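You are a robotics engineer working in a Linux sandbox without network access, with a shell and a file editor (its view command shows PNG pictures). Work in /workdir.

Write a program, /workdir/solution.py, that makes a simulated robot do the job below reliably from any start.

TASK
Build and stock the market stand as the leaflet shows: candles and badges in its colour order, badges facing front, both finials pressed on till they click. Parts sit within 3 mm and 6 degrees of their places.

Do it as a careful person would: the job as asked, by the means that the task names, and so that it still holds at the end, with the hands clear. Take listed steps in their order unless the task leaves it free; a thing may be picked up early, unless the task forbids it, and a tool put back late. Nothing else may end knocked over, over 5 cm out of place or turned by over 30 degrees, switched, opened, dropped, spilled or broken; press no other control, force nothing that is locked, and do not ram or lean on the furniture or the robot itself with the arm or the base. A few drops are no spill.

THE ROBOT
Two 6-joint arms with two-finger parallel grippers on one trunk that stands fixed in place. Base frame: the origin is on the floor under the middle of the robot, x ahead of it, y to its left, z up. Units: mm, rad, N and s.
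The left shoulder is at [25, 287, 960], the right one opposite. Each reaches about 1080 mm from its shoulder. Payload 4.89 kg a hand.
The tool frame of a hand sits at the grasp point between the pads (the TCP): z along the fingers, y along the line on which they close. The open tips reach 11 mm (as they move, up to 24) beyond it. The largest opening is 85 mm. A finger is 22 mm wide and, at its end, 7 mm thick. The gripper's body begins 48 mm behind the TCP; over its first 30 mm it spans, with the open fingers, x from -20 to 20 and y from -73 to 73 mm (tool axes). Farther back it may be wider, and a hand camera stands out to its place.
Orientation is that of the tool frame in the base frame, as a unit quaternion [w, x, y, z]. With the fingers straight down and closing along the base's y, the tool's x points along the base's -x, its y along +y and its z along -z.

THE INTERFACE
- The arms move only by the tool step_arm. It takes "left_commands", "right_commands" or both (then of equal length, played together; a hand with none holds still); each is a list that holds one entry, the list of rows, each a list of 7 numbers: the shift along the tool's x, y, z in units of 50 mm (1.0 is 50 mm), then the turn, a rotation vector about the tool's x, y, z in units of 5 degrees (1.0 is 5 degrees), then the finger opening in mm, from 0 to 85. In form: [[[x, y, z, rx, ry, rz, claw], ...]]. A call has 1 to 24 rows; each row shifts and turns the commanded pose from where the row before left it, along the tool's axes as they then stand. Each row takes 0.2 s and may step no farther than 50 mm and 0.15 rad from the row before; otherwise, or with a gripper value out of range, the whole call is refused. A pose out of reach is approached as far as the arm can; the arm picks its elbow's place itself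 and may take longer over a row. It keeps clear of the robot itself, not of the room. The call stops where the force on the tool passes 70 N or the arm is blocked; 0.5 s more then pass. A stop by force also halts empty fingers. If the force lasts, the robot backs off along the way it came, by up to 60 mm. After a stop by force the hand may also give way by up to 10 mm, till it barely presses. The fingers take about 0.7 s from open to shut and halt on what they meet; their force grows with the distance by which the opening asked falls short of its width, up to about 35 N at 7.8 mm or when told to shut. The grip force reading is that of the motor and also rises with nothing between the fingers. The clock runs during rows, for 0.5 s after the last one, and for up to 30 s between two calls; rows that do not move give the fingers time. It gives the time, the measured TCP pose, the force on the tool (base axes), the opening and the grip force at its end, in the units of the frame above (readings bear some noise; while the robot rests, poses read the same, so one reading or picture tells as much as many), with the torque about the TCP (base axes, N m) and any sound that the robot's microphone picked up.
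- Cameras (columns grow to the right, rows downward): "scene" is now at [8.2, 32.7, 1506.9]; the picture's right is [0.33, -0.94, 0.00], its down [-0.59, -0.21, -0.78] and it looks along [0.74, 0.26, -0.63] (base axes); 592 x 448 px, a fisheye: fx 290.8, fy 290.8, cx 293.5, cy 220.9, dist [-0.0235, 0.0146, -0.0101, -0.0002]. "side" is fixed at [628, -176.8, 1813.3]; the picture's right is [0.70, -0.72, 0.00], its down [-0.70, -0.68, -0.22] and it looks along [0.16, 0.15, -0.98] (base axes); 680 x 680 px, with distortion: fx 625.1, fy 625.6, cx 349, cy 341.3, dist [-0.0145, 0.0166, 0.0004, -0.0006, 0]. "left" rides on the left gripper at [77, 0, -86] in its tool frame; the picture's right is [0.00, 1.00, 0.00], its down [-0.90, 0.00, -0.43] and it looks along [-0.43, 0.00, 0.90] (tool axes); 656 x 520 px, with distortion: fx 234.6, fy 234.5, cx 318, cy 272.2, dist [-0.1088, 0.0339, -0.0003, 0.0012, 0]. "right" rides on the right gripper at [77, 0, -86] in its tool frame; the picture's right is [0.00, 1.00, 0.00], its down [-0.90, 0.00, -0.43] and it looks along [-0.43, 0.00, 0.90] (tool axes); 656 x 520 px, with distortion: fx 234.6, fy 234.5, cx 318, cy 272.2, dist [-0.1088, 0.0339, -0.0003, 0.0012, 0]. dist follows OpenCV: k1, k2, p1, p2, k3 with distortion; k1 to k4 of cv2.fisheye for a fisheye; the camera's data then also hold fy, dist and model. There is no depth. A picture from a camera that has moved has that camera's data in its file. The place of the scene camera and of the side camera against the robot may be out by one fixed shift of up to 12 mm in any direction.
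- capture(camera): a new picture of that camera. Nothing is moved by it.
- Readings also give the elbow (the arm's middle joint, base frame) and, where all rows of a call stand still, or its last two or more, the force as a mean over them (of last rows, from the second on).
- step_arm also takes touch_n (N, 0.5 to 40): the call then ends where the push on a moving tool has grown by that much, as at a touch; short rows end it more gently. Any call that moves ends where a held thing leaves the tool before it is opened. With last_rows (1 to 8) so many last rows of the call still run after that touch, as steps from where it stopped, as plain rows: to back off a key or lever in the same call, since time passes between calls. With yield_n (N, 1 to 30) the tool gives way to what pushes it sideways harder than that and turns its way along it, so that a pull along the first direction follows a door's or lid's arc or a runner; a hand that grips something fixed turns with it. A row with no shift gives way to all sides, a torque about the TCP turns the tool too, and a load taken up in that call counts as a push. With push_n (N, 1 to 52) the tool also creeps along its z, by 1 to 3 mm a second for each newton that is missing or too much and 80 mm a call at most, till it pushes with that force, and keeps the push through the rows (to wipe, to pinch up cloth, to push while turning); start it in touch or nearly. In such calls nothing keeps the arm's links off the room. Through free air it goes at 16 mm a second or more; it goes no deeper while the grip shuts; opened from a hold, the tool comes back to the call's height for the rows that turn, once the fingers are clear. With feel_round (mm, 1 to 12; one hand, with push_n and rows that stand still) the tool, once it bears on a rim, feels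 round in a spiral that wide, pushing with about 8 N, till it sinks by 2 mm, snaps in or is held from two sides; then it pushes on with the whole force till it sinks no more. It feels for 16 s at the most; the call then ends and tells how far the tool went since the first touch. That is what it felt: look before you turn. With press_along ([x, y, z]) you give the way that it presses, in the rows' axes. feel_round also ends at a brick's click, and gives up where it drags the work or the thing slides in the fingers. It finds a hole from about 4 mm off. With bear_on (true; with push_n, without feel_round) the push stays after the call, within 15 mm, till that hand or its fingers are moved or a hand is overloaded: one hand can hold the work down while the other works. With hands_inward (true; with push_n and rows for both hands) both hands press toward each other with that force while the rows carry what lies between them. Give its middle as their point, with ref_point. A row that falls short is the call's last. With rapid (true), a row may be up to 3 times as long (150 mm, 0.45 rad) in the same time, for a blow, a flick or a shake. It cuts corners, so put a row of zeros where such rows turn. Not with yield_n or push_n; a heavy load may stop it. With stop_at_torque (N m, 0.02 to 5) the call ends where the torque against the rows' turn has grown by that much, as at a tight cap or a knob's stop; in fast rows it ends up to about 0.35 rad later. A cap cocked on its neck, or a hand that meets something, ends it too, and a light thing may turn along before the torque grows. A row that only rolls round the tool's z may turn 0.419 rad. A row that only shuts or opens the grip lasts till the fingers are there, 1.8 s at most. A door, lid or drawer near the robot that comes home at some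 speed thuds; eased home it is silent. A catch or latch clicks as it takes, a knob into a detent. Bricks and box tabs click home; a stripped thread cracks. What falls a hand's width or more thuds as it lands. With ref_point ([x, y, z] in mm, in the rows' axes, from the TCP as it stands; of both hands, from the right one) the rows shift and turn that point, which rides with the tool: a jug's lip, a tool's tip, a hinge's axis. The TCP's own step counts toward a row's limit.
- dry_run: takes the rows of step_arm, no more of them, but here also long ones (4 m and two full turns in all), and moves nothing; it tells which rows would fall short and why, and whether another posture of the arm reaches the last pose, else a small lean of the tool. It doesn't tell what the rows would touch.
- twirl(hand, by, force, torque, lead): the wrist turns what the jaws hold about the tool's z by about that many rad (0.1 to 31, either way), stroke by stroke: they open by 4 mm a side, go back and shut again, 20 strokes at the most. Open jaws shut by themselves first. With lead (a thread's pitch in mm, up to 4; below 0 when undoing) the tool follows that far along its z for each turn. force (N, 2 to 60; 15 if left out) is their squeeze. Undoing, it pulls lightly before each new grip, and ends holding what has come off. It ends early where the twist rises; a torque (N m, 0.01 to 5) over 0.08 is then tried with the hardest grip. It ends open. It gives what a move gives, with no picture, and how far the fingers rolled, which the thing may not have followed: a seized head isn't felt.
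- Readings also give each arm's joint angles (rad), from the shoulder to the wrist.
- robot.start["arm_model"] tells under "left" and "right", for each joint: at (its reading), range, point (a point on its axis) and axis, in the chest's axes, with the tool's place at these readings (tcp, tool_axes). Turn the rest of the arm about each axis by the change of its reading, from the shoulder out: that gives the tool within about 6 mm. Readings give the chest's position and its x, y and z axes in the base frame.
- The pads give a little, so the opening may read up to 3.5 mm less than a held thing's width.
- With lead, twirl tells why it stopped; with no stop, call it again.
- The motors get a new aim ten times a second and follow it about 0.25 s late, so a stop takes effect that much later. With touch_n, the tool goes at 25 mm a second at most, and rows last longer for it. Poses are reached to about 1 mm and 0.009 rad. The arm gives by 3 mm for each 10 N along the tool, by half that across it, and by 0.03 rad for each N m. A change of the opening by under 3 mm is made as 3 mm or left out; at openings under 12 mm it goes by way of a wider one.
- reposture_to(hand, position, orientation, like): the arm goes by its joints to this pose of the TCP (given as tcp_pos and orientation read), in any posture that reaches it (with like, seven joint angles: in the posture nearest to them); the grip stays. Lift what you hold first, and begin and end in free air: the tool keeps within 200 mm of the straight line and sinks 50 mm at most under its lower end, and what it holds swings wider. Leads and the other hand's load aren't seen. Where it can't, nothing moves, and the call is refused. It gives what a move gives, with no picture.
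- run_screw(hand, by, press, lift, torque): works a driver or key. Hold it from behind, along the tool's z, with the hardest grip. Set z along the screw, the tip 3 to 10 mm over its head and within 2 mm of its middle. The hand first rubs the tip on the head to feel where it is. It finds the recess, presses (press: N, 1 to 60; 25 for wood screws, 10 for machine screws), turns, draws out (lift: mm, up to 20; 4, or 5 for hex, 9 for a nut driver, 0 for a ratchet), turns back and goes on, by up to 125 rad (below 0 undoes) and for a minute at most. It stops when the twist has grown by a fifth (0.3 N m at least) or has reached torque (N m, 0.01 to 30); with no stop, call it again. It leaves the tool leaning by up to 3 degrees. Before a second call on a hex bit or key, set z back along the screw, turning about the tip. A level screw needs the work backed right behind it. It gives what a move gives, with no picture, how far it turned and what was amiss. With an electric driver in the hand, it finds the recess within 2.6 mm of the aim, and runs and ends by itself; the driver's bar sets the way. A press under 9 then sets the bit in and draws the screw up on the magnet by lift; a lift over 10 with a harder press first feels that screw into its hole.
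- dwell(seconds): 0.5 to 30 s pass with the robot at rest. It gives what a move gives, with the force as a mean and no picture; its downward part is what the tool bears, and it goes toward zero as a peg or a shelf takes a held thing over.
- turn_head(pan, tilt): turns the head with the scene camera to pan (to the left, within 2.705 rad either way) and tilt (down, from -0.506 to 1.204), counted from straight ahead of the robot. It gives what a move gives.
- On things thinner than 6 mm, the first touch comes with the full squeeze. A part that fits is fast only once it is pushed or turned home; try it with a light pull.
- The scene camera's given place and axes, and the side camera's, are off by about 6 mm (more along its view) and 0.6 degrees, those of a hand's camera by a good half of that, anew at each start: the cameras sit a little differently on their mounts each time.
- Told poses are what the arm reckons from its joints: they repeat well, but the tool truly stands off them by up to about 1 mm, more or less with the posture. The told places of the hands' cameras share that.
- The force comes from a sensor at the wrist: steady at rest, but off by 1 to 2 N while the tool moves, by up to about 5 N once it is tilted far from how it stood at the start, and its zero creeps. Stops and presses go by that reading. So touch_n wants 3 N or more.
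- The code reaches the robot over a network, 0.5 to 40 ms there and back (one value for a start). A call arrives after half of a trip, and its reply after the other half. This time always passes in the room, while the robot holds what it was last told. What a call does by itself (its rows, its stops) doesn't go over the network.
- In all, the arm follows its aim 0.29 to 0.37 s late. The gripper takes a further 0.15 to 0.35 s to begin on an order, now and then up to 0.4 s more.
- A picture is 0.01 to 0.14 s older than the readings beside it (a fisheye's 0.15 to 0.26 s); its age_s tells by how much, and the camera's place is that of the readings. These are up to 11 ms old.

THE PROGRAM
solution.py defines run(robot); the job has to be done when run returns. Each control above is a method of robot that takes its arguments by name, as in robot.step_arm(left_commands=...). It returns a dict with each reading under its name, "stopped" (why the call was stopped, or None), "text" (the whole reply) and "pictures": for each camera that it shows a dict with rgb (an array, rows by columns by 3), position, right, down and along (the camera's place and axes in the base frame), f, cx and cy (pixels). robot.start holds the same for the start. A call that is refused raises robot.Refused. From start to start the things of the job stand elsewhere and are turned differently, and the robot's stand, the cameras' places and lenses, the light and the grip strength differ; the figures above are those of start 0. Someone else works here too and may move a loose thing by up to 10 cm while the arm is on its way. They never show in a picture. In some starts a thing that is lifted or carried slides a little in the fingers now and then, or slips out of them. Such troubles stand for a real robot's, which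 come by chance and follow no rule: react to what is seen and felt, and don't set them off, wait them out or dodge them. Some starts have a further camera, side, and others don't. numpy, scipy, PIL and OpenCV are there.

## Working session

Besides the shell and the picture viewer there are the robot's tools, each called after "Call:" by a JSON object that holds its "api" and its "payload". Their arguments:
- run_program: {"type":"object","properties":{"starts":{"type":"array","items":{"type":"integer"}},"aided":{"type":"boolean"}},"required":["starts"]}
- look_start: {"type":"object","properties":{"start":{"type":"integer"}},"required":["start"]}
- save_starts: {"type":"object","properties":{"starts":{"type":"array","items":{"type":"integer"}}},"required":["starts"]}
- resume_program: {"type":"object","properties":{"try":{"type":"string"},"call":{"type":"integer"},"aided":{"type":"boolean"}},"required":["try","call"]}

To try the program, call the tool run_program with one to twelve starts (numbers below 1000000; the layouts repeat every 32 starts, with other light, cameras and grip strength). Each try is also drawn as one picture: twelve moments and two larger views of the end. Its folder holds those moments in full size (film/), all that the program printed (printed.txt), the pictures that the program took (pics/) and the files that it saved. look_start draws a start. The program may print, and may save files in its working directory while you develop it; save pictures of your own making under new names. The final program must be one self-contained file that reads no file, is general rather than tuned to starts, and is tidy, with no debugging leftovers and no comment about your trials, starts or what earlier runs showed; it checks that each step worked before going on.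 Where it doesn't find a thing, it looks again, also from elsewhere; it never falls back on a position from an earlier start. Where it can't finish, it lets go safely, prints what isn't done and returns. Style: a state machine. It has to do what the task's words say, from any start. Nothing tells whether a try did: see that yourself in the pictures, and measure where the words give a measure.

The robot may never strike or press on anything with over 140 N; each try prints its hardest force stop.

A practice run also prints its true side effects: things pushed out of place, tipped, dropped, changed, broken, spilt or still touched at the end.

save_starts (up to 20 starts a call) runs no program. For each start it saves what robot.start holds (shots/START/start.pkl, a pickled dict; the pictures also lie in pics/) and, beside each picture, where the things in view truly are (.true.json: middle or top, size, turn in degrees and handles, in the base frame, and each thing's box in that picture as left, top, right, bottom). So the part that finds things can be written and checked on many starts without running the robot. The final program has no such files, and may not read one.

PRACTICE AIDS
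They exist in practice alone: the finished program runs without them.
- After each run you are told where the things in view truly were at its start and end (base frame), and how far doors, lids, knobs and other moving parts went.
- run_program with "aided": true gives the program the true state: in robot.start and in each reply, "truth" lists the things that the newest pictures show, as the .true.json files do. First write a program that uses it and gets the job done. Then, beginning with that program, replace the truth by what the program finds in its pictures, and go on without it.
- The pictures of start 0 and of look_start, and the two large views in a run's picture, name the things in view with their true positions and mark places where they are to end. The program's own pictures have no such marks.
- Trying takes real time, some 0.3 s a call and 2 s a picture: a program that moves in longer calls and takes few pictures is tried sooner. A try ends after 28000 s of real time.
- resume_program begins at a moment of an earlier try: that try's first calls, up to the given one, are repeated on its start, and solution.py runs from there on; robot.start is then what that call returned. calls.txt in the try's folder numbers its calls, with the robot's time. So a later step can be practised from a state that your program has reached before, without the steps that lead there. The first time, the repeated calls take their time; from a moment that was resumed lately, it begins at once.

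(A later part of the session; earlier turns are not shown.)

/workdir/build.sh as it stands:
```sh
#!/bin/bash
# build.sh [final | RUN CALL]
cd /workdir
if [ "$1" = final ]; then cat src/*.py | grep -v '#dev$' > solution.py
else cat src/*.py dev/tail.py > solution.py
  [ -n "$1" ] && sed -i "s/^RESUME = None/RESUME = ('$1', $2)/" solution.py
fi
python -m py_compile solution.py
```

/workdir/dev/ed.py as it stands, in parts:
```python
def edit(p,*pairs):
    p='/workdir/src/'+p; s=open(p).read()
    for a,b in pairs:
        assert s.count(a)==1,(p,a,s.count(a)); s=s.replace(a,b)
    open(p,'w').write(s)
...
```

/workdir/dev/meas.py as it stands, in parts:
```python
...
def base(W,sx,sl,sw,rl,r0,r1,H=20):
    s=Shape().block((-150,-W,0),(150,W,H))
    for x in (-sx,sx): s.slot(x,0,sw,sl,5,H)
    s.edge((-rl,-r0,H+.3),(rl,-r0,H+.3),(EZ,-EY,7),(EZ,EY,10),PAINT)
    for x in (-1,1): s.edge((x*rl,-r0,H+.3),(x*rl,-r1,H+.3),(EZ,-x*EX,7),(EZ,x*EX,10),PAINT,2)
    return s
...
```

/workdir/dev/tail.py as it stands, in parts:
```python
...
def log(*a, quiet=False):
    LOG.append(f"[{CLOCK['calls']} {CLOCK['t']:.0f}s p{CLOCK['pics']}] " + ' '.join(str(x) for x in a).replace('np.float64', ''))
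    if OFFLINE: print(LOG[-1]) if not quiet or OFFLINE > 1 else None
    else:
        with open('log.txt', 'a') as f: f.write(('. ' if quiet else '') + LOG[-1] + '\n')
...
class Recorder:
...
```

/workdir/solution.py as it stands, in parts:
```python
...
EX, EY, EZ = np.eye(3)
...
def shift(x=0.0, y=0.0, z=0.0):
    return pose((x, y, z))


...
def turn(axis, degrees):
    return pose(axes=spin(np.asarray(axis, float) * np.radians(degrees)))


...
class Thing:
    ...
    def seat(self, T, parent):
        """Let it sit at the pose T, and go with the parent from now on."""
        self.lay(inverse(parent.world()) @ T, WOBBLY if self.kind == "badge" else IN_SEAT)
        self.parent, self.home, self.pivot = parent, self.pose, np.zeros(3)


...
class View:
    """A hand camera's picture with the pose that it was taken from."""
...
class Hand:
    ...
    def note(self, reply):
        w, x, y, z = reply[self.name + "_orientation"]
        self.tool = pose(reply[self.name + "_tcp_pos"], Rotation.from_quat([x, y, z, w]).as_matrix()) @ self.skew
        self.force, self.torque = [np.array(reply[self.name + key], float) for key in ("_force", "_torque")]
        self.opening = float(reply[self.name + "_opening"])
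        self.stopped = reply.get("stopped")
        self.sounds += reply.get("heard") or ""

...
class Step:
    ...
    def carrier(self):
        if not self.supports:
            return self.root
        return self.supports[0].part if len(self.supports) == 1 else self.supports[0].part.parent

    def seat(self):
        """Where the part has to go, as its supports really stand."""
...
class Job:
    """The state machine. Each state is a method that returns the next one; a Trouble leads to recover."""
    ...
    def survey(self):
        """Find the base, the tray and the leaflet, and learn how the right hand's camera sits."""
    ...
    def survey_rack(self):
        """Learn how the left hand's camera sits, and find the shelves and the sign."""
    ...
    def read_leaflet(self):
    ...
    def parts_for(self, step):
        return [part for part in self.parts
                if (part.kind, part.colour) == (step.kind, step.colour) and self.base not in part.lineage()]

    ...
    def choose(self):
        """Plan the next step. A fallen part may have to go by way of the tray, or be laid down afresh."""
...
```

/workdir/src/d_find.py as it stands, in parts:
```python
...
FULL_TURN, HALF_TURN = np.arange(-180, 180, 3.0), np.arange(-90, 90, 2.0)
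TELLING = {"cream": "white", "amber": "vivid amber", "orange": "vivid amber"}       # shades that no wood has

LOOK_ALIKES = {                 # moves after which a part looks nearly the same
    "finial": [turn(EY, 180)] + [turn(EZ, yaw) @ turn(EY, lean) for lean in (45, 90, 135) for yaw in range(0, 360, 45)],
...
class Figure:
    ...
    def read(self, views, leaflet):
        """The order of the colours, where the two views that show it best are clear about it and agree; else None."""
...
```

```bash
cd /workdir; cat > /tmp/e.py <<'E'
exec(open('/workdir/dev/ed.py').read())
edit('d_find.py',('''# shades that no wood has
''','''# shades that no wood has
SEATED_LEAN = {"post": 4, "badge": 9}       # degrees that a part may seem to lean while it is properly in its seat
'''))
E
python /tmp/e.py; ./build.sh
cat > dev/res263.py <<'E'

def run(robot):
    import json, types
    from PIL import Image
    name = '056_start263'
    def load(f):
        d = json.load(open(f[:-3] + 'json')); d['rgb'] = np.array(Image.open(f).convert('RGB')); return d
    start = pickle.load(open('/workdir/shots/263/start.pkl', 'rb'))
    files = [f for f in sorted(glob.glob(f'/workdir/runs/{name}/pics/*.png')) if '/000_' not in f]
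    it = iter(files)
    j = Job(types.SimpleNamespace(start=start, Refused=getattr(robot, 'Refused', RuntimeError)))
    j.look_from = lambda hand, T: View(hand, load(next(it)), 20.0)
    j.survey(); j.survey_rack(); j.read_leaflet(); del j.look_from
    j.base.pose = shift(761.6, 12.9, 740) @ turn(EZ, -20.5)
    for s in j.steps[:14]:
        s.part = j.parts_for(s)[0]; s.part.seat(s.seat(), s.carrier()); s.passed = True
    if robot is None: return j
    r = Recorder(robot); reply = r.dwell(seconds=0.5)
    for hand in j.hands: hand.robot = r; hand.note(reply); hand.claw = round(hand.opening)
    j.hand = j.right; j.survey = j.choose
    try: j.run()
    except Exception: log(traceback.format_exc()); print(traceback.format_exc()[-600:])
E
cat dev/res263.py >> solution.py; python -c "
import solution as s; s.OFFLINE=1; s.log=lambda *a,**k:None; j=s.run(None); print(j.choose())"; grep -v leaflet /tmp/neg.txt | tail -n +21 | cut -c1-100
```

```text
The leaflet shows the badges blue, orange, purple, green and the candles yellow, purple, green, red.
<bound method Job.inspect of <solution.Job object at 0x7f2161a9d940>>
056_start266 True [747.7   7.5 740. ] -0.5581768835347842
   blue badge 0.92 110 False 0.92 110 [-0.3  0.6 -0.2  5.  -0.2  0.5] 5.0 True
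   orange badge 0.91 105 False 0.91 105 [ 0.   0.1 -0.1  4.7  0.1  0.6] 4.7 True
   purple badge 0.77 77 False 0.77 77 [ 0.4  0.1 -0.1  4.7  0.5  0.5] 4.7 True
   green badge 0.6 36 True 0.87 75 [ 1.4  0.9 -0.9  5.  -1.6 -1.9] 5.3 True
```

Call:
{"api": "resume_program", "payload": {"try": "056_start263", "call": 486}}

```text
start 263: the program ran to its end; ended at 1161 s after 282 calls; force stops 0; side effects: none; picture: runs/059_start263/film.png
truly, at the start (base frame, mm): stall stand base middle [760.0, -9.0, 750.0], turned 19.0 degrees; stepped side middle [890.0, -345.0, 794.0], turned -88.0 degrees; stepped side middle [891.0, -400.0, 794.0], turned -88.0 degrees; badge shelf middle [795.0, 288.0, 762.0], turned -6.0 degrees; candle shelf middle [804.0, 378.0, 762.0], turned -6.0 degrees; badge card middle [695.0, -286.0, 772.0], turned -88.0 degrees; badge card middle [699.0, -402.0, 772.0], turned -88.0 degrees; badge card middle [694.0, -228.0, 772.0], turned -88.0 degrees; badge card middle [697.0, -344.0, 772.0], turned -88.0 degrees; stall candle middle [765.0, -342.0, 786.0], turned -88.0 degrees; stall candle middle [762.0, -226.0, 786.0], turned -88.0 degrees; stall candle middle [766.0, -400.0, 786.0], turned -88.0 degrees; stall candle middle [763.0, -284.0, 786.0], turned -88.0 degrees; sign post middle [931.0, -219.0, 809.0], turned -88.0 degrees; sign post middle [933.0, -279.0, 809.0], turned -88.0 degrees; stall sign middle [788.0, 214.0, 774.0], turned -6.0 degrees
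truly, at the end (base frame, mm): stall stand base middle [761.0, 13.0, 750.0], turned -20.0 degrees; stepped side middle [645.0, 58.0, 798.0], turned -20.0 degrees; stepped side middle [879.0, -30.0, 798.0], turned -20.0 degrees; badge shelf middle [772.0, 41.0, 838.0], turned -20.0 degrees; candle shelf middle [752.0, -14.0, 802.0], turned -20.0 degrees; badge card middle [709.0, 61.0, 863.0], turned -20.0 degrees; badge card middle [750.0, 46.0, 863.0], turned -20.0 degrees; badge card middle [792.0, 31.0, 863.0], turned -21.0 degrees; badge card middle [832.0, 15.0, 863.0], turned -20.0 degrees; stall candle middle [675.0, 14.0, 802.0], turned -35.0 degrees; stall candle middle [726.0, -5.0, 803.0], turned -20.0 degrees; stall candle middle [777.0, -24.0, 803.0], turned -6.0 degrees; stall candle middle [827.0, -43.0, 803.0], turned -21.0 degrees; sign post middle [866.0, 6.0, 896.0], turned -30.0 degrees; sign post middle [678.0, 76.0, 896.0], turned 102.0 degrees; stall sign middle [772.0, 41.0, 932.0], turned -21.0 degrees
The leaflet shows the badges blue, orange, purple, green and the candles yellow, purple, green, red.
purple badge: the part is no longer in its seat
amber post: the part is no longer in its seat
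The stand is built and stocked.
```

```bash
cd /workdir; grep -v '^\. ' runs/059_start263/log.txt | cut -c1-200 | head -50; grep badge /tmp/neg.txt | grep -v leaflet | awk '{print $3, $(NF-1), $NF}' | sort -n | tr '\n' ';'; ./build.sh; python dev/fake.py | tail -1; ./build.sh final; awk 'length>120' solution.py; grep -n "log(\|#dev" solution.py; cp solution.py dev/final_060.py; cp -r src dev/src_060; diff dev/final_056.py solution.py; cat dev/chk.py; head -c 600 dev/end048.txt
```

```text
[0 0s p0] find base 0.68 [759.4  -9.  740. ] 19.1 0.0 0.97
[0 0s p0] find tray 0.72 [ 820.  -312.4  740. ] -88.3 0.0 0.55
[0 0s p0] find leaflet 1.0 [1118.9  -32.7  739.1] -81.6 0.4 0.96
[0 0s p0] calibrate [760.  -8. 740.] 18.86 [(0.94), (0.62), (0.92), (0.53), (1.0), (0.45), (1.0), (0.53), (0.98), (0.68), (0.95)]
[0 0s p0] badge ['purple', 'blue', 'green', 'orange'] 1.57
[0 0s p0] candle ['purple', 'red', 'yellow', 'green'] 1.17
[0 0s p0] finial 1.0 [-89.3  28.4  16. ]
[0 0s p0] finial 1.0 [-29.2  30.8  16. ]
[0 0s p0] calibrate [760.   -8.4 740. ] 18.8 [(0.95), (0.93), (1.0), (1.0), (0.98), (0.95), (0.99), (0.99), (1.0), (1.0)]
[0 0s p0] find candle shelf 0.84 [804.3 378.1 755.6] -5.7 0.2 0.92
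[0 0s p0] find badge shelf 0.88 [795.4 288.  756. ] -5.7 0.4 0.92
[0 0s p0] find sign 0.84 [788.1 213.3 755.4] -5.7 0.0 0.99
[0 0s p0] rack [804.3 378.1 755.6] 0.91
[0 0s p0] rack [795.4 288.  756. ] 1.0
[0 0s p0] rack [788.1 213.3 755.4] 0.99
[0 0s p0] area [ 576. 1276. -616.  616.]
[0 0s p0] figure 0.39 1.0 0.13 ['blue', 'orange', 'purple', 'green']
[0 0s p0] figure 0.37 0.99 0.14 ['blue', 'orange', 'purple', 'green']
[0 0s p0] figure 0.35 0.99 0.25 ['yellow', 'purple', 'green', 'red']
[0 0s p0] figure 0.3 0.99 0.25 ['yellow', 'purple', 'green', 'red']
[8 725s p3] inspect [(0.7, (0.6)), (0.7, (0.6)), (1.0, (0.9)), (1.0, (0.9)), (0.9, (0.8)), (0.9, (0.9)), (0.7, (0.4)), (0.8, (0.7)), (1.0, (0.9)), (0.9, (0.8)), (1.0, (0.8)), (1.0, (1.0)), (0.0, (0.0)
[8 725s p3] TROUBLE inspect the part is no longer in its seat
[16 740s p6] again base [761.8  13.  740. ] -20.5 [ 0.1 -0.1  0.   0.  -0.  -0. ] 3 0.98
[27 763s p9] search [796.9  32.  866.3] 0.93 (193, 212)
[27 763s p9] == purple badge left [0. 7. 0.] 3.0 base
[36 777s p11] spot [-2.1 -0.3  1.5 -0.   0.8  0.1] 0.8 (67, 84) 0.0
[39 780s p11] grasp 5.5 [-0.1  0.3  0.4] [0.5 0.2 0.3]
[49 793s p13] show [ 2.8 -0.1 -6.5 -0.  -0.1  0.1] [(54, 56), (67, 69)] [-0.2 -0.1 -0.1]
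[52 796s p14] sight part [-0.   0.   0.   0.1 -0.   0. ] (44, 56) root [-0.2 -0.6  0. ] 0.75
[54 799s p15] sight part [ 0.  -0.2 -0.  -0.2  0.   0. ] (54, 56) root [ 0.2  0.1 -0.1] 0.73
[56 805s p15] sink 8 [0.1 3.2 8.8] TOUCH [-0.1  0.3  1.1]
[57 805s p16] sight part [-0.   0.   0.   0.1 -0.   0. ] (41, 56) root [ 0.1  0.2 -0.1] 0.74
[57 805s p16] gauge [ 0.1  0.1 -0.   0.1 -0.1  0. ] off [-0.2  3.5  9.   0.3 -0.  -0.1] (41, 56)
[62 812s p16] sink 9 [ 0.5 -0.4 -0.2]  [-0.7  0.8  7.2]
[66 817s p17] verify [ 0.3 -0.1  0.2  0.4  0.7 -0.2] (37, 58) 0.73
[73 827s p20] inspect [(0.7, (0.8)), (0.5, (0.6)), (0.9, (0.9)), (1.0, (0.9)), (0.8, (0.8)), (0.8, (0.9)), (0.8, (0.8)), (0.8, (0.7)), (1.0, (0.9)), (0.9, (0.8)), (0.9, (0.8)), (1.0, (1.0)), (0.0, (0.
[73 827s p20] TROUBLE inspect the part is no longer in its seat
[76 835s p21] again base [761.7  12.6 740. ] -20.6 [ 0.1 -0.2 -0.   0.  -0.  -0. ] 1 0.96
[87 849s p24] search [675.   78.8 887.7] 0.02 (33, 329)
[94 866s p27] found [750.7 164.4 747. ] [ 1.  -0.3 -0. ] [0. 0. 1.]
[94 866s p27] == amber post left [ 0. 66.  0.] 8.0 base
[103 900s p29] grasp 8.1 [-0.2  0.5  0.1] [ 0.1 -0.  -0.2]
[112 913s p31] show [ 17.3  -0.3   1.6  -0.2 -10.5   0. ] [(96, 97), (106, 113)] [-0.3  0.3 -0.4]
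[115 920s p32] sight part [ 0.5  0.2 -0.1  0.2 -0.1 -0. ] (89, 97) root [0.3 0.1 0.1] 0.76
[117 922s p33] sight part [-0.4  0.2 -0.7  0.1  0.2  0. ] (95, 96) root [ 0.2 -0.2 -0.2] 0.9
[119 927s p33] sink 8 [ 0.4  5.  12.5] TOUCH [0.4 0.2 0.7]
[120 927s p34] sight part [ 0.2 -0.4  0.9 -0.2 -0.1 -0. ] (91, 97) root [-0.5  0.3  0.1] 0.87
[120 927s p34] gauge [ 0.3 -0.5 -1.3 -0.3  0.2 -0. ] off [ 0.9  4.5 11.  -0.2 -0.   0.1] (86, 97)
[125 933s p34] sink 9 [ 0.7  0.5 11.2]  [0.2 0.1 8.1]
[129 938s p34] sink 9 [-0.4 -0.5 11.1]  [-0.5  0.8  8.3]
0.57 5.4 True;0.58 5.2 True;0.59 4.3 True;0.6 5.3 True;0.64 4.8 True;0.66 4.8 True;0.67 4.5 True;0.68 4.7 True;0.69 2.9 True;0.74 4.9 True;0.74 5.3 True;0.74 6.9 True;0.74 7.1 True;0.75 4.5 True;0.75 4.6 True;0.75 6.1 True;0.76 4.6 True;0.77 4.7 True;0.77 6.5 True;0.78 4.6 True;0.78 5.2 True;0.79 4.7 True;0.8 1.4 True;0.8 4.7 True;0.81 4.5 True;0.82 4.8 True;0.83 4.6 True;0.83 5.1 True;0.84 4.6 True;0.84 4.8 True;0.86 4.6 True;0.86 4.7 True;0.86 5.0 True;0.87 4.8 True;0.89 4.4 True;0.89 4.6 True;0.9 4.8 True;0.91 4.7 True;0.92 4.6 True;0.92 4.7 True;0.92 5.0 True;0.93 4.9 True;0.94 4.9 True;0.95 5.0 True;The stand is built and stocked.
779a780
> SEATED_LEAN = {"post": 4, "badge": 9}       # degrees that a part may seem to lean while it is properly in its seat
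949c950,952
<     """Whether the views show that a round part leans in its seat; its pose is then brought up to date."""
---
>     """Whether the views show that a part leans more than its seat allows; its pose is then brought up to date."""
>     if part.kind not in SEATED_LEAN or agreement(views, [part], things) >= 0.6:
>         return False
951,952c954
<     return (agreement(views, [part], things) < 0.6 and refit(views, part, starts, ANYHOW, things, (8, 5, 3, 2))
<             and lean_of(part.world()) > 4)
---
>     return refit(views, part, starts, ANYHOW, things, (8, 5, 3, 2)) and lean_of(part.world()) > SEATED_LEAN[part.kind]
2569c2571
<             if (part.kind == "post" and has_tipped(views, part, self.things)) or is_missing(views, part, self.things):
---
>             if has_tipped(views, part, self.things) or is_missing(views, part, self.things):
import numpy as np,sys
# rows: start; base x y yaw; then 15 parts x y z yaw
NOM={'side':[(-125,0),(125,0)],'teal':[(0,30)],'pink':[(0,-30)],'post':[(-100,30),(100,30)],'sign':[(0,30)]}
order=['side','side','teal','pink']+['badge']*4+['candle']*4+['post','post','sign']
Z=dict(side=798,teal=838,pink=802,badge=863,candle=802.5,post=896.5,sign=932)
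allv={}
for line in sys.stdin:
    if not line.strip(): continue
    f=line.split(';'); bx,by,yaw0=map(float,f[1].split())
    res=[]
    for yaw in yaw0+np.linspace(-.5,.5,11):
        a=np.radians(yaw); R=np.array([[np.cos(a),np.sin(a)],[-np.sin(a),np.cos(a)]])
        ds=[];wa=0
        for i,(k,t) in enumerate(zip(order,f[2:])):
            x,y,z,w=map(float,t.split()); p=R@(x-bx,y-by)-(0,1)
            c=NOM.get(k) or ([(-66+44*(i-4),28)] if k=='badge' else [(-81+54*(i-8),-30)])
            ds.append(min(([*(p-q),z-Z[k]] for q in c),key=np.linalg.norm))
            if k in('side','badge'): wa=max(wa,abs((w-yaw0+180)%360-180))
            elif k in('teal','pink','sign'): wa=max(wa,abs((w-yaw0+90)%180-90))
        ds=np.array(ds); res.append(((ds[:2]**2).sum(),ds,wa))
    _,ds,wa=min(res,key=lambda r:r[0]); n=np.linalg.norm(ds,axis=1)
    for k,d in zip(order,ds): allv.setdefault(k,[]).append(d)
    print(f[0],'worst %.1f mm (%s)'%(n.max(),order[n.argmax()]),wa,'deg')
for k,v in allv.items(): print(k,np.mean(v,0).round(2),np.std(v,0).round(2))
249;736 103 -98;719 -21 798 -98;755 227 798 -99;767 99 838 -98;708 108 802 -98;773 165 863 -98;767 121 863 -98;760 77 863 -98;754 33 863 -98;719 187 802 0;711 134 803 0;703 81 803 0;695 28 803 0;753 -1 896 0;782 197 896 0;767 98 932 -99
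250;771 29 -94;780 154 798 -94;764 -95 798 -94;802 27 838 -94;743 31 802 -94;802 93 863 -94;799 49 863 -94;797 6 863 -94;794 -39 863 -94;747 113 803 0;743 58 803 0;740 4 803 0;736 -50 803 0;796 -73 896 0;808 126 896 0;803 27 932 86
251;740 73 142;641 148 798 142;838 -5 798 142;721 48 838 -38;757 95 802 142;776 11 863 142;741 38 863 142;706 65 863 142;671 92 863
```

Call:
{"api": "run_program", "payload": {"starts": [273,274,275,276,277,278,279,280,281,282,283,284]}}

```text
start 273: the program ran to its end; ended at 1034 s after 729 calls; force stops 0; side effects: none; picture: runs/060_start273/film.png
truly, at the start (base frame, mm): stall stand base middle [772.0, -7.0, 750.0], turned -12.0 degrees; stepped side middle [900.0, -347.0, 794.0], turned -91.0 degrees; stepped side middle [899.0, -402.0, 794.0], turned -91.0 degrees; badge shelf middle [775.0, 255.0, 762.0], turned -24.0 degrees; candle shelf middle [812.0, 337.0, 762.0], turned -24.0 degrees; badge card middle [710.0, -279.0, 772.0], turned -91.0 degrees; badge card middle [707.0, -395.0, 772.0], turned -91.0 degrees; badge card middle [711.0, -221.0, 772.0], turned -91.0 degrees; badge card middle [708.0, -337.0, 772.0], turned -91.0 degrees; stall candle middle [776.0, -338.0, 786.0], turned -91.0 degrees; stall candle middle [779.0, -222.0, 786.0], turned -91.0 degrees; stall candle middle [774.0, -396.0, 786.0], turned -91.0 degrees; stall candle middle [777.0, -280.0, 786.0], turned -91.0 degrees; sign post middle [949.0, -224.0, 809.0], turned -91.0 degrees; sign post middle [947.0, -284.0, 809.0], turned -91.0 degrees; stall sign middle [744.0, 187.0, 774.0], turned -24.0 degrees
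truly, at the end (base frame, mm): stall stand base middle [773.0, -7.0, 750.0], turned -12.0 degrees; stepped side middle [651.0, 19.0, 798.0], turned -12.0 degrees; stepped side middle [895.0, -32.0, 798.0], turned -12.0 degrees; badge shelf middle [779.0, 23.0, 838.0], turned -12.0 degrees; candle shelf middle [768.0, -35.0, 802.0], turned -12.0 degrees; badge card middle [713.0, 33.0, 863.0], turned -12.0 degrees; badge card middle [757.0, 24.0, 863.0], turned -12.0 degrees; badge card middle [800.0, 15.0, 863.0], turned -12.0 degrees; badge card middle [842.0, 6.0, 863.0], turned -12.0 degrees; stall candle middle [688.0, -19.0, 803.0], turned -42.0 degrees; stall candle middle [741.0, -30.0, 803.0], turned -12.0 degrees; stall candle middle [794.0, -41.0, 803.0], turned -12.0 degrees; stall candle middle [847.0, -52.0, 803.0], turned -21.0 degrees; sign post middle [877.0, 3.0, 896.0], turned -68.0 degrees; sign post middle [681.0, 44.0, 896.0], turned -99.0 degrees; stall sign middle [779.0, 23.0, 932.0], turned -12.0 degrees
The leaflet shows the badges blue, orange, purple, green and the candles yellow, purple, green, red.
teal badge shelf: the part slipped out of the fingers
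green badge: the part does not go in
The stand is built and stocked.

start 274: the program ran to its end; ended at 893 s after 598 calls; force stops 0; side effects: none; picture: runs/060_start274/film.png
truly, at the start (base frame, mm): stall stand base middle [851.0, 19.0, 750.0], turned 141.0 degrees; stepped side middle [950.0, -340.0, 794.0], turned -90.0 degrees; stepped side middle [950.0, -395.0, 794.0], turned -90.0 degrees; badge shelf middle [850.0, 290.0, 762.0], turned 0.0 degrees; candle shelf middle [850.0, 380.0, 762.0], turned 0.0 degrees; badge card middle [757.0, -276.0, 772.0], turned -90.0 degrees; badge card middle [757.0, -392.0, 772.0], turned -90.0 degrees; badge card middle [757.0, -218.0, 772.0], turned -90.0 degrees; badge card middle [757.0, -334.0, 772.0], turned -90.0 degrees; stall candle middle [825.0, -334.0, 786.0], turned -90.0 degrees; stall candle middle [825.0, -218.0, 786.0], turned -90.0 degrees; stall candle middle [825.0, -392.0, 786.0], turned -90.0 degrees; stall candle middle [825.0, -276.0, 786.0], turned -90.0 degrees; sign post middle [995.0, -215.0, 809.0], turned -90.0 degrees; sign post middle [995.0, -275.0, 809.0], turned -90.0 degrees; stall sign middle [769.0, 222.0, 774.0], turned -173.0 degrees
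truly, at the end (base frame, mm): stall stand base middle [767.0, 0.0, 750.0], turned -100.0 degrees; stepped side middle [790.0, 123.0, 798.0], turned -100.0 degrees; stepped side middle [746.0, -123.0, 798.0], turned -100.0 degrees; badge shelf middle [797.0, -6.0, 838.0], turned -100.0 degrees; candle shelf middle [739.0, 5.0, 802.0], turned -100.0 degrees; badge card middle [805.0, 59.0, 863.0], turned -100.0 degrees; badge card middle [797.0, 16.0, 863.0], turned -100.0 degrees; badge card middle [789.0, -28.0, 863.0], turned -100.0 degrees; badge card middle [782.0, -71.0, 863.0], turned -100.0 degrees; stall candle middle [752.0, 85.0, 803.0], turned -85.0 degrees; stall candle middle [743.0, 32.0, 803.0], turned -71.0 degrees; stall candle middle [733.0, -21.0, 803.0], turned -70.0 degrees; stall candle middle [724.0, -74.0, 803.0], turned -70.0 degrees; sign post middle [779.0, -105.0, 896.0], turned -85.0 degrees; sign post middle [814.0, 93.0, 896.0], turned -39.0 degrees; stall sign middle [797.0, -6.0, 932.0], turned 80.0 degrees
The leaflet shows the badges blue, orange, purple, green and the candles yellow, purple, green, red.
red finial: the finial is not where it was
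The stand is built and stocked.

start 275: the program ran to its end; ended at 831 s after 612 calls; force stops 0; side effects: none; picture: runs/060_start275/film.png
truly, at the start (base frame, mm): stall stand base middle [781.0, -75.0, 750.0], turned -162.0 degrees; stepped side middle [900.0, -390.0, 794.0], turned -90.0 degrees; stepped side middle [900.0, -445.0, 794.0], turned -90.0 degrees; badge shelf middle [801.0, 201.0, 762.0], turned -7.0 degrees; candle shelf middle [813.0, 290.0, 762.0], turned -7.0 degrees; badge card middle [707.0, -326.0, 772.0], turned -90.0 degrees; badge card middle [707.0, -442.0, 772.0], turned -90.0 degrees; badge card middle [707.0, -268.0, 772.0], turned -90.0 degrees; badge card middle [707.0, -384.0, 772.0], turned -90.0 degrees; stall candle middle [775.0, -384.0, 786.0], turned -90.0 degrees; stall candle middle [775.0, -268.0, 786.0], turned -90.0 degrees; stall candle middle [775.0, -442.0, 786.0], turned -90.0 degrees; stall candle middle [775.0, -326.0, 786.0], turned -90.0 degrees; sign post middle [945.0, -265.0, 809.0], turned -90.0 degrees; sign post middle [945.0, -325.0, 809.0], turned -90.0 degrees; stall sign middle [792.0, 127.0, 774.0], turned -7.0 degrees
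truly, at the end (base frame, mm): stall stand base middle [740.0, -94.0, 750.0], turned -142.0 degrees; stepped side middle [839.0, -19.0, 798.0], turned -142.0 degrees; stepped side middle [642.0, -172.0, 798.0], turned -142.0 degrees; badge shelf middle [758.0, -119.0, 838.0], turned 38.0 degrees; candle shelf middle [722.0, -72.0, 802.0], turned 38.0 degrees; badge card middle [808.0, -75.0, 863.0], turned -142.0 degrees; badge card middle [773.0, -102.0, 863.0], turned -142.0 degrees; badge card middle [738.0, -129.0, 863.0], turned -142.0 degrees; badge card middle [704.0, -156.0, 863.0], turned -142.0 degrees; stall candle middle [786.0, -21.0, 803.0], turned -127.0 degrees; stall candle middle [743.0, -55.0, 803.0], turned -113.0 degrees; stall candle middle [700.0, -88.0, 803.0], turned -97.0 degrees; stall candle middle [658.0, -121.0, 803.0], turned -111.0 degrees; sign post middle [837.0, -57.0, 896.0], turned -52.0 degrees; sign post middle [679.0, -180.0, 896.0], turned -67.0 degrees; stall sign middle [758.0, -119.0, 932.0], turned 38.0 degrees
The leaflet shows the badges blue, orange, purple, green and the candles yellow, purple, green, red.
The stand is built and stocked.

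start 276: the program ran to its end; ended at 868 s after 627 calls; force stops 0; side effects: none; picture: runs/060_start276/film.png
truly, at the start (base frame, mm): stall stand base middle [799.0, 25.0, 750.0], turned -30.0 degrees; stepped side middle [950.0, -290.0, 794.0], turned -90.0 degrees; stepped side middle [950.0, -345.0, 794.0], turned -90.0 degrees; badge shelf middle [898.0, 330.0, 762.0], turned 3.0 degrees; candle shelf middle [850.0, 430.0, 762.0], turned 0.0 degrees; badge card middle [757.0, -226.0, 772.0], turned -90.0 degrees; badge card middle [757.0, -342.0, 772.0], turned -90.0 degrees; badge card middle [757.0, -168.0, 772.0], turned -90.0 degrees; badge card middle [757.0, -284.0, 772.0], turned -90.0 degrees; stall candle middle [825.0, -284.0, 786.0], turned -90.0 degrees; stall candle middle [825.0, -168.0, 786.0], turned -90.0 degrees; stall candle middle [825.0, -342.0, 786.0], turned -90.0 degrees; stall candle middle [825.0, -226.0, 786.0], turned -90.0 degrees; sign post middle [995.0, -165.0, 809.0], turned -90.0 degrees; sign post middle [995.0, -225.0, 809.0], turned -90.0 degrees; stall sign middle [850.0, 265.0, 774.0], turned 0.0 degrees
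truly, at the end (base frame, mm): stall stand base middle [799.0, 25.0, 750.0], turned -30.0 degrees; stepped side middle [691.0, 88.0, 798.0], turned -30.0 degrees; stepped side middle [909.0, -36.0, 798.0], turned -30.0 degrees; badge shelf middle [815.0, 52.0, 838.0], turned -30.0 degrees; candle shelf middle [785.0, 0.0, 802.0], turned -30.0 degrees; badge card middle [755.0, 81.0, 863.0], turned -30.0 degrees; badge card middle [793.0, 59.0, 863.0], turned -30.0 degrees; badge card middle [832.0, 38.0, 863.0], turned -30.0 degrees; badge card middle [871.0, 15.0, 863.0], turned -30.0 degrees; stall candle middle [713.0, 40.0, 803.0], turned -45.0 degrees; stall candle middle [761.0, 14.0, 803.0], turned -29.0 degrees; stall candle middle [809.0, -14.0, 803.0], turned -29.0 degrees; stall candle middle [855.0, -40.0, 803.0], turned -45.0 degrees; sign post middle [902.0, 2.0, 896.0], turned -90.0 degrees; sign post middle [728.0, 101.0, 896.0], turned -89.0 degrees; stall sign middle [815.0, 51.0, 932.0], turned -30.0 degrees
The leaflet shows the badges blue, orange, purple, green and the candles yellow, purple, green, red.
The stand is built and stocked.

start 277: the program ran to its end; ended at 886 s after 650 calls; force stops 0; side effects: none; picture: runs/060_start277/film.png
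truly, at the start (base frame, mm): stall stand base middle [771.0, 76.0, 750.0], turned -19.0 degrees; stepped side middle [913.0, -292.0, 794.0], turned -89.0 degrees; stepped side middle [914.0, -347.0, 794.0], turned -89.0 degrees; badge shelf middle [800.0, 340.0, 762.0], turned 0.0 degrees; candle shelf middle [740.0, 435.0, 761.0], turned -6.0 degrees; badge card middle [720.0, -230.0, 772.0], turned -89.0 degrees; badge card middle [722.0, -346.0, 772.0], turned -89.0 degrees; badge card middle [719.0, -172.0, 772.0], turned -89.0 degrees; badge card middle [721.0, -288.0, 772.0], turned -89.0 degrees; stall candle middle [788.0, -287.0, 786.0], turned -89.0 degrees; stall candle middle [787.0, -171.0, 786.0], turned -89.0 degrees; stall candle middle [789.0, -345.0, 786.0], turned -89.0 degrees; stall candle middle [788.0, -229.0, 786.0], turned -89.0 degrees; sign post middle [957.0, -166.0, 809.0], turned -89.0 degrees; sign post middle [957.0, -226.0, 809.0], turned -89.0 degrees; stall sign middle [800.0, 265.0, 774.0], turned 0.0 degrees
truly, at the end (base frame, mm): stall stand base middle [750.0, -18.0, 750.0], turned -8.0 degrees; stepped side middle [627.0, 1.0, 798.0], turned -8.0 degrees; stepped side middle [874.0, -35.0, 798.0], turned -8.0 degrees; badge shelf middle [755.0, 13.0, 838.0], turned -8.0 degrees; candle shelf middle [746.0, -46.0, 802.0], turned -8.0 degrees; badge card middle [688.0, 18.0, 863.0], turned -8.0 degrees; badge card middle [732.0, 12.0, 863.0], turned -8.0 degrees; badge card middle [776.0, 6.0, 863.0], turned -8.0 degrees; badge card middle [819.0, -1.0, 863.0], turned -8.0 degrees; stall candle middle [666.0, -35.0, 803.0], turned -38.0 degrees; stall candle middle [719.0, -43.0, 803.0], turned -7.0 degrees; stall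 candle middle [772.0, -51.0, 803.0], turned -9.0 degrees; stall candle middle [826.0, -58.0, 803.0], turned -9.0 degrees; sign post middle [854.0, -2.0, 896.0], turned -83.0 degrees; sign post middle [656.0, 27.0, 896.0], turned -98.0 degrees; stall sign middle [755.0, 13.0, 932.0], turned -8.0 degrees
The leaflet shows the badges blue, orange, purple, green and the candles yellow, purple, green, red.
The stand is built and stocked.

start 278: the program ran to its end; ended at 813 s after 574 calls; force stops 0; side effects: none; picture: runs/060_start278/film.png
truly, at the start (base frame, mm): stall stand base middle [754.0, 39.0, 750.0], turned 3.0 degrees; stepped side middle [880.0, -298.0, 794.0], turned -91.0 degrees; stepped side middle [879.0, -353.0, 794.0], turned -91.0 degrees; badge shelf middle [802.0, 329.0, 762.0], turned -1.0 degrees; candle shelf middle [804.0, 419.0, 762.0], turned -1.0 degrees; badge card middle [689.0, -230.0, 772.0], turned -91.0 degrees; badge card middle [686.0, -346.0, 772.0], turned -91.0 degrees; badge card middle [690.0, -172.0, 772.0], turned -91.0 degrees; badge card middle [687.0, -288.0, 772.0], turned -91.0 degrees; stall candle middle [755.0, -289.0, 786.0], turned -91.0 degrees; stall candle middle [757.0, -173.0, 786.0], turned -91.0 degrees; stall candle middle [754.0, -347.0, 786.0], turned -91.0 degrees; stall candle middle [756.0, -231.0, 786.0], turned -91.0 degrees; sign post middle [927.0, -174.0, 809.0], turned -91.0 degrees; sign post middle [926.0, -234.0, 809.0], turned -91.0 degrees; stall sign middle [800.0, 254.0, 774.0], turned -1.0 degrees
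truly, at the end (base frame, mm): stall stand base middle [754.0, 39.0, 750.0], turned 3.0 degrees; stepped side middle [629.0, 35.0, 798.0], turned 2.0 degrees; stepped side middle [879.0, 46.0, 798.0], turned 2.0 degrees; badge shelf middle [753.0, 70.0, 838.0], turned 3.0 degrees; candle shelf middle [755.0, 11.0, 802.0], turned 3.0 degrees; badge card middle [686.0, 63.0, 863.0], turned 3.0 degrees; badge card middle [730.0, 65.0, 863.0], turned 3.0 degrees; badge card middle [774.0, 67.0, 863.0], turned 3.0 degrees; badge card middle [818.0, 69.0, 863.0], turned 3.0 degrees; stall candle middle [675.0, 7.0, 803.0], turned -28.0 degrees; stall candle middle [728.0, 9.0, 803.0], turned 2.0 degrees; stall candle middle [782.0, 12.0, 803.0], turned 2.0 degrees; stall candle middle [836.0, 13.0, 803.0], turned -12.0 degrees; sign post middle [852.0, 74.0, 896.0], turned -73.0 degrees; sign post middle [653.0, 65.0, 896.0], turned -132.0 degrees; stall sign middle [753.0, 70.0, 932.0], turned 3.0 degrees
The leaflet shows the badges blue, orange, purple, green and the candles yellow, purple, green, red.
The stand is built and stocked.

start 279: the program ran to its end; ended at 792 s after 547 calls; force stops 0; side effects: none; picture: runs/060_start279/film.png
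truly, at the start (base frame, mm): stall stand base middle [792.0, -112.0, 750.0], turned 9.0 degrees; stepped side middle [896.0, -403.0, 794.0], turned -92.0 degrees; stepped side middle [894.0, -458.0, 794.0], turned -92.0 degrees; badge shelf middle [736.0, 226.0, 761.0], turned -5.0 degrees; candle shelf middle [800.0, 330.0, 762.0], turned 0.0 degrees; badge card middle [706.0, -333.0, 772.0], turned -92.0 degrees; badge card middle [702.0, -449.0, 772.0], turned -92.0 degrees; badge card middle [707.0, -275.0, 772.0], turned -92.0 degrees; badge card middle [704.0, -391.0, 772.0], turned -92.0 degrees; stall candle middle [771.0, -393.0, 786.0], turned -92.0 degrees; stall candle middle [775.0, -277.0, 786.0], turned -92.0 degrees; stall candle middle [770.0, -451.0, 786.0], turned -92.0 degrees; stall candle middle [773.0, -335.0, 786.0], turned -92.0 degrees; sign post middle [945.0, -280.0, 809.0], turned -92.0 degrees; sign post middle [943.0, -340.0, 809.0], turned -92.0 degrees; stall sign middle [800.0, 165.0, 774.0], turned 0.0 degrees
truly, at the end (base frame, mm): stall stand base middle [792.0, -112.0, 750.0], turned 9.0 degrees; stepped side middle [668.0, -131.0, 798.0], turned 9.0 degrees; stepped side middle [915.0, -92.0, 798.0], turned 9.0 degrees; badge shelf middle [787.0, -81.0, 838.0], turned 9.0 degrees; candle shelf middle [796.0, -140.0, 802.0], turned 9.0 degrees; badge card middle [722.0, -95.0, 863.0], turned 9.0 degrees; badge card middle [765.0, -88.0, 863.0], turned 9.0 degrees; badge card middle [809.0, -82.0, 863.0], turned 9.0 degrees; badge card middle [852.0, -75.0, 863.0], turned 9.0 degrees; stall candle middle [716.0, -154.0, 803.0], turned -22.0 degrees; stall candle middle [770.0, -145.0, 803.0], turned 10.0 degrees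; stall candle middle [824.0, -137.0, 803.0], turned 24.0 degrees; stall candle middle [876.0, -128.0, 803.0], turned -21.0 degrees; sign post middle [886.0, -66.0, 896.0], turned -66.0 degrees; sign post middle [688.0, -97.0, 896.0], turned -96.0 degrees; stall sign middle [787.0, -81.0, 932.0], turned 9.0 degrees
The leaflet shows the badges blue, orange, purple, green and the candles yellow, purple, green, red.
The stand is built and stocked.

start 280: the program ran to its end; ended at 848 s after 588 calls; force stops 0; side effects: none; picture: runs/060_start280/film.png
truly, at the start (base frame, mm): stall stand base middle [752.0, 62.0, 750.0], turned 167.0 degrees; stepped side middle [900.0, -240.0, 794.0], turned -90.0 degrees; stepped side middle [900.0, -295.0, 794.0], turned -90.0 degrees; badge shelf middle [780.0, 358.0, 762.0], turned -18.0 degrees; candle shelf middle [807.0, 444.0, 762.0], turned -18.0 degrees; badge card middle [707.0, -176.0, 772.0], turned -90.0 degrees; badge card middle [707.0, -292.0, 772.0], turned -90.0 degrees; badge card middle [707.0, -118.0, 772.0], turned -90.0 degrees; badge card middle [707.0, -234.0, 772.0], turned -90.0 degrees; stall candle middle [775.0, -234.0, 786.0], turned -90.0 degrees; stall candle middle [775.0, -118.0, 786.0], turned -90.0 degrees; stall candle middle [775.0, -292.0, 786.0], turned -90.0 degrees; stall candle middle [775.0, -176.0, 786.0], turned -90.0 degrees; sign post middle [945.0, -115.0, 809.0], turned -90.0 degrees; sign post middle [945.0, -175.0, 809.0], turned -90.0 degrees; stall sign middle [757.0, 287.0, 774.0], turned -18.0 degrees
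truly, at the end (base frame, mm): stall stand base middle [729.0, 82.0, 750.0], turned -104.0 degrees; stepped side middle [701.0, -40.0, 798.0], turned -104.0 degrees; stepped side middle [760.0, 204.0, 798.0], turned -104.0 degrees; badge shelf middle [759.0, 75.0, 838.0], turned -104.0 degrees; candle shelf middle [702.0, 89.0, 802.0], turned -104.0 degrees; badge card middle [771.0, 139.0, 863.0], turned -104.0 degrees; badge card middle [761.0, 96.0, 863.0], turned -104.0 degrees; badge card middle [750.0, 53.0, 863.0], turned -104.0 degrees; badge card middle [740.0, 11.0, 863.0], turned -104.0 degrees; stall candle middle [720.0, 167.0, 803.0], turned -73.0 degrees; stall candle middle [707.0, 115.0, 803.0], turned -73.0 degrees; stall candle middle [695.0, 62.0, 803.0], turned -73.0 degrees; stall candle middle [682.0, 9.0, 803.0], turned -88.0 degrees; sign post middle [736.0, -23.0, 896.0], turned -58.0 degrees; sign post middle [783.0, 171.0, 896.0], turned -59.0 degrees; stall sign middle [759.0, 74.0, 932.0], turned -104.0 degrees
The leaflet shows the badges blue, orange, purple, green and the candles yellow, purple, green, red.
The stand is built and stocked.

start 281: the program ran to its end; ended at 1107 s after 756 calls; force stops 0; side effects: none; picture: runs/060_start281/film.png
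truly, at the start (base frame, mm): stall stand base middle [739.0, 122.0, 750.0], turned 142.0 degrees; stepped side middle [900.0, -240.0, 794.0], turned -90.0 degrees; stepped side middle [900.0, -295.0, 794.0], turned -90.0 degrees; badge shelf middle [800.0, 390.0, 762.0], turned 0.0 degrees; candle shelf middle [800.0, 480.0, 762.0], turned 0.0 degrees; badge card middle [707.0, -176.0, 772.0], turned -90.0 degrees; badge card middle [707.0, -292.0, 772.0], turned -90.0 degrees; badge card middle [707.0, -118.0, 772.0], turned -90.0 degrees; badge card middle [707.0, -234.0, 772.0], turned -90.0 degrees; stall candle middle [775.0, -234.0, 786.0], turned -90.0 degrees; stall candle middle [775.0, -118.0, 786.0], turned -90.0 degrees; stall candle middle [775.0, -292.0, 786.0], turned -90.0 degrees; stall candle middle [775.0, -176.0, 786.0], turned -90.0 degrees; sign post middle [945.0, -115.0, 809.0], turned -90.0 degrees; sign post middle [945.0, -175.0, 809.0], turned -90.0 degrees; stall sign middle [800.0, 315.0, 774.0], turned 0.0 degrees
truly, at the end (base frame, mm): stall stand base middle [737.0, 104.0, 750.0], turned -99.0 degrees; stepped side middle [719.0, -20.0, 798.0], turned -99.0 degrees; stepped side middle [758.0, 227.0, 798.0], turned -99.0 degrees; badge shelf middle [768.0, 99.0, 838.0], turned -99.0 degrees; candle shelf middle [709.0, 108.0, 802.0], turned -99.0 degrees; badge card middle [775.0, 165.0, 863.0], turned -99.0 degrees; badge card middle [768.0, 121.0, 863.0], turned -99.0 degrees; badge card middle [761.0, 77.0, 863.0], turned -99.0 degrees; badge card middle [754.0, 34.0, 863.0], turned -99.0 degrees; stall candle middle [722.0, 188.0, 803.0], turned -69.0 degrees; stall candle middle [713.0, 135.0, 803.0], turned -69.0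 degrees; stall candle middle [705.0, 82.0, 803.0], turned -70.0 degrees; stall candle middle [696.0, 29.0, 803.0], turned -84.0 degrees; sign post middle [752.0, 0.0, 896.0], turned -55.0 degrees; sign post middle [784.0, 198.0, 896.0], turned -54.0 degrees; stall sign middle [768.0, 99.0, 932.0], turned -99.0 degrees
The leaflet shows the badges blue, orange, purple, green and the candles yellow, purple, green, red.
cream sign: the part does not go in
red finial: the finial is not where it was
The stand is built and stocked.

start 282: the program ran to its end; ended at 913 s after 657 calls; force stops 0; side effects: none; picture: runs/060_start282/film.png
truly, at the start (base frame, mm): stall stand base middle [891.0, 50.0, 750.0], turned -172.0 degrees; stepped side middle [984.0, -299.0, 794.0], turned -91.0 degrees; stepped side middle [982.0, -354.0, 794.0], turned -91.0 degrees; badge shelf middle [905.0, 337.0, 762.0], turned 3.0 degrees; candle shelf middle [900.0, 427.0, 762.0], turned 3.0 degrees; badge card middle [793.0, -231.0, 772.0], turned -91.0 degrees; badge card middle [790.0, -346.0, 772.0], turned -91.0 degrees; badge card middle [794.0, -173.0, 772.0], turned -91.0 degrees; badge card middle [791.0, -288.0, 772.0], turned -91.0 degrees; stall candle middle [859.0, -290.0, 786.0], turned -91.0 degrees; stall candle middle [862.0, -174.0, 786.0], turned -91.0 degrees; stall candle middle [858.0, -348.0, 786.0], turned -91.0 degrees; stall candle middle [860.0, -232.0, 786.0], turned -91.0 degrees; sign post middle [1032.0, -175.0, 809.0], turned -91.0 degrees; sign post middle [1030.0, -235.0, 809.0], turned -91.0 degrees; stall sign middle [859.0, 233.0, 772.0], turned -174.0 degrees
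truly, at the end (base frame, mm): stall stand base middle [788.0, 32.0, 750.0], turned -91.0 degrees; stepped side middle [791.0, 157.0, 798.0], turned -91.0 degrees; stepped side middle [787.0, -93.0, 798.0], turned -91.0 degrees; badge shelf middle [819.0, 31.0, 838.0], turned -91.0 degrees; candle shelf middle [760.0, 33.0, 802.0], turned -91.0 degrees; badge card middle [816.0, 97.0, 863.0], turned -91.0 degrees; badge card middle [815.0, 53.0, 863.0], turned -91.0 degrees; badge card middle [815.0, 9.0, 863.0], turned -91.0 degrees; badge card middle [814.0, -35.0, 863.0], turned -91.0 degrees; stall candle middle [760.0, 113.0, 803.0], turned -76.0 degrees; stall candle middle [759.0, 59.0, 803.0], turned -61.0 degrees; stall candle middle [758.0, 5.0, 803.0], turned -76.0 degrees; stall candle middle [758.0, -49.0, 803.0], turned -85.0 degrees; sign post middle [817.0, -69.0, 896.0], turned -75.0 degrees; sign post middle [821.0, 131.0, 896.0], turned -60.0 degrees; stall sign middle [819.0, 32.0, 932.0], turned 89.0 degrees
The leaflet shows the badges blue, orange, purple, green and the candles yellow, purple, green, red.
The stand is built and stocked.

start 283: the program ran to its end; ended at 895 s after 617 calls; force stops 0; side effects: none; picture: runs/060_start283/film.png
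truly, at the start (base frame, mm): stall stand base middle [800.0, 54.0, 750.0], turned 172.0 degrees; stepped side middle [908.0, -244.0, 794.0], turned -90.0 degrees; stepped side middle [907.0, -299.0, 794.0], turned -90.0 degrees; badge shelf middle [756.0, 352.0, 762.0], turned 20.0 degrees; candle shelf middle [825.0, 459.0, 762.0], turned -164.0 degrees; badge card middle [715.0, -180.0, 772.0], turned -90.0 degrees; badge card middle [715.0, -296.0, 772.0], turned -90.0 degrees; badge card middle [715.0, -122.0, 772.0], turned -90.0 degrees; badge card middle [715.0, -238.0, 772.0], turned -90.0 degrees; stall candle middle [783.0, -238.0, 786.0], turned -90.0 degrees; stall candle middle [783.0, -122.0, 786.0], turned -90.0 degrees; stall candle middle [782.0, -296.0, 786.0], turned -90.0 degrees; stall candle middle [783.0, -180.0, 786.0], turned -90.0 degrees; sign post middle [953.0, -119.0, 809.0], turned -90.0 degrees; sign post middle [953.0, -179.0, 809.0], turned -90.0 degrees; stall sign middle [781.0, 282.0, 774.0], turned 20.0 degrees
truly, at the end (base frame, mm): stall stand base middle [740.0, 74.0, 750.0], turned 143.0 degrees; stepped side middle [640.0, 149.0, 798.0], turned 143.0 degrees; stepped side middle [839.0, -3.0, 798.0], turned 143.0 degrees; badge shelf middle [721.0, 50.0, 838.0], turned -37.0 degrees; candle shelf middle [757.0, 96.0, 802.0], turned 143.0 degrees; badge card middle [777.0, 13.0, 863.0], turned 143.0 degrees; badge card middle [741.0, 40.0, 863.0], turned 143.0 degrees; badge card middle [705.0, 65.0, 863.0], turned 143.0 degrees; badge card middle [670.0, 93.0, 863.0], turned 143.0 degrees; stall candle middle [821.0, 47.0, 802.0], turned -37.0 degrees; stall candle middle [778.0, 80.0, 802.0], turned -37.0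 degrees; stall candle middle [735.0, 112.0, 802.0], turned -37.0 degrees; stall candle middle [692.0, 145.0, 802.0], turned -52.0 degrees; sign post middle [641.0, 110.0, 896.0], turned -83.0 degrees; sign post middle [801.0, -10.0, 896.0], turned -142.0 degrees; stall sign middle [721.0, 50.0, 932.0], turned -37.0 degrees
The leaflet shows the badges blue, orange, purple, green and the candles yellow, purple, green, red.
The stand is built and stocked.

start 284: the program ran to its end; ended at 902 s after 627 calls; force stops 0; side effects: none; picture: runs/060_start284/film.png
truly, at the start (base frame, mm): stall stand base middle [873.0, 49.0, 750.0], turned 105.0 degrees; stepped side middle [950.0, -290.0, 794.0], turned -90.0 degrees; stepped side middle [950.0, -345.0, 794.0], turned -90.0 degrees; badge shelf middle [850.0, 340.0, 762.0], turned 0.0 degrees; candle shelf middle [881.0, 420.0, 762.0], turned -178.0 degrees; badge card middle [757.0, -226.0, 772.0], turned -90.0 degrees; badge card middle [757.0, -342.0, 772.0], turned -90.0 degrees; badge card middle [757.0, -168.0, 772.0], turned -90.0 degrees; badge card middle [757.0, -284.0, 772.0], turned -90.0 degrees; stall candle middle [825.0, -284.0, 786.0], turned -90.0 degrees; stall candle middle [825.0, -168.0, 786.0], turned -90.0 degrees; stall candle middle [825.0, -342.0, 786.0], turned -90.0 degrees; stall candle middle [825.0, -226.0, 786.0], turned -90.0 degrees; sign post middle [995.0, -165.0, 809.0], turned -90.0 degrees; sign post middle [995.0, -225.0, 809.0], turned -90.0 degrees; stall sign middle [850.0, 265.0, 774.0], turned 0.0 degrees
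truly, at the end (base frame, mm): stall stand base middle [723.0, 29.0, 750.0], turned 86.0 degrees; stepped side middle [713.0, -96.0, 798.0], turned 86.0 degrees; stepped side middle [730.0, 154.0, 798.0], turned 86.0 degrees; badge shelf middle [692.0, 31.0, 838.0], turned -94.0 degrees; candle shelf middle [751.0, 27.0, 802.0], turned 86.0 degrees; badge card middle [691.0, -36.0, 863.0], turned 86.0 degrees; badge card middle [693.0, 10.0, 863.0], turned 86.0 degrees; badge card middle [697.0, 53.0, 863.0], turned 86.0 degrees; badge card middle [698.0, 96.0, 863.0], turned 86.0 degrees; stall candle middle [746.0, -53.0, 802.0], turned -93.0 degrees; stall candle middle [749.0, 0.0, 802.0], turned -93.0 degrees; stall candle middle [752.0, 53.0, 802.0], turned -94.0 degrees; stall candle middle [756.0, 108.0, 802.0], turned -94.0 degrees; sign post middle [699.0, 130.0, 896.0], turned -49.0 degrees; sign post middle [685.0, -69.0, 896.0], turned -79.0 degrees; stall sign middle [692.0, 31.0, 932.0], turned -94.0 degrees
The leaflet shows the badges blue, orange, purple, green and the candles yellow, purple, green, red.
The stand is built and stocked.
```

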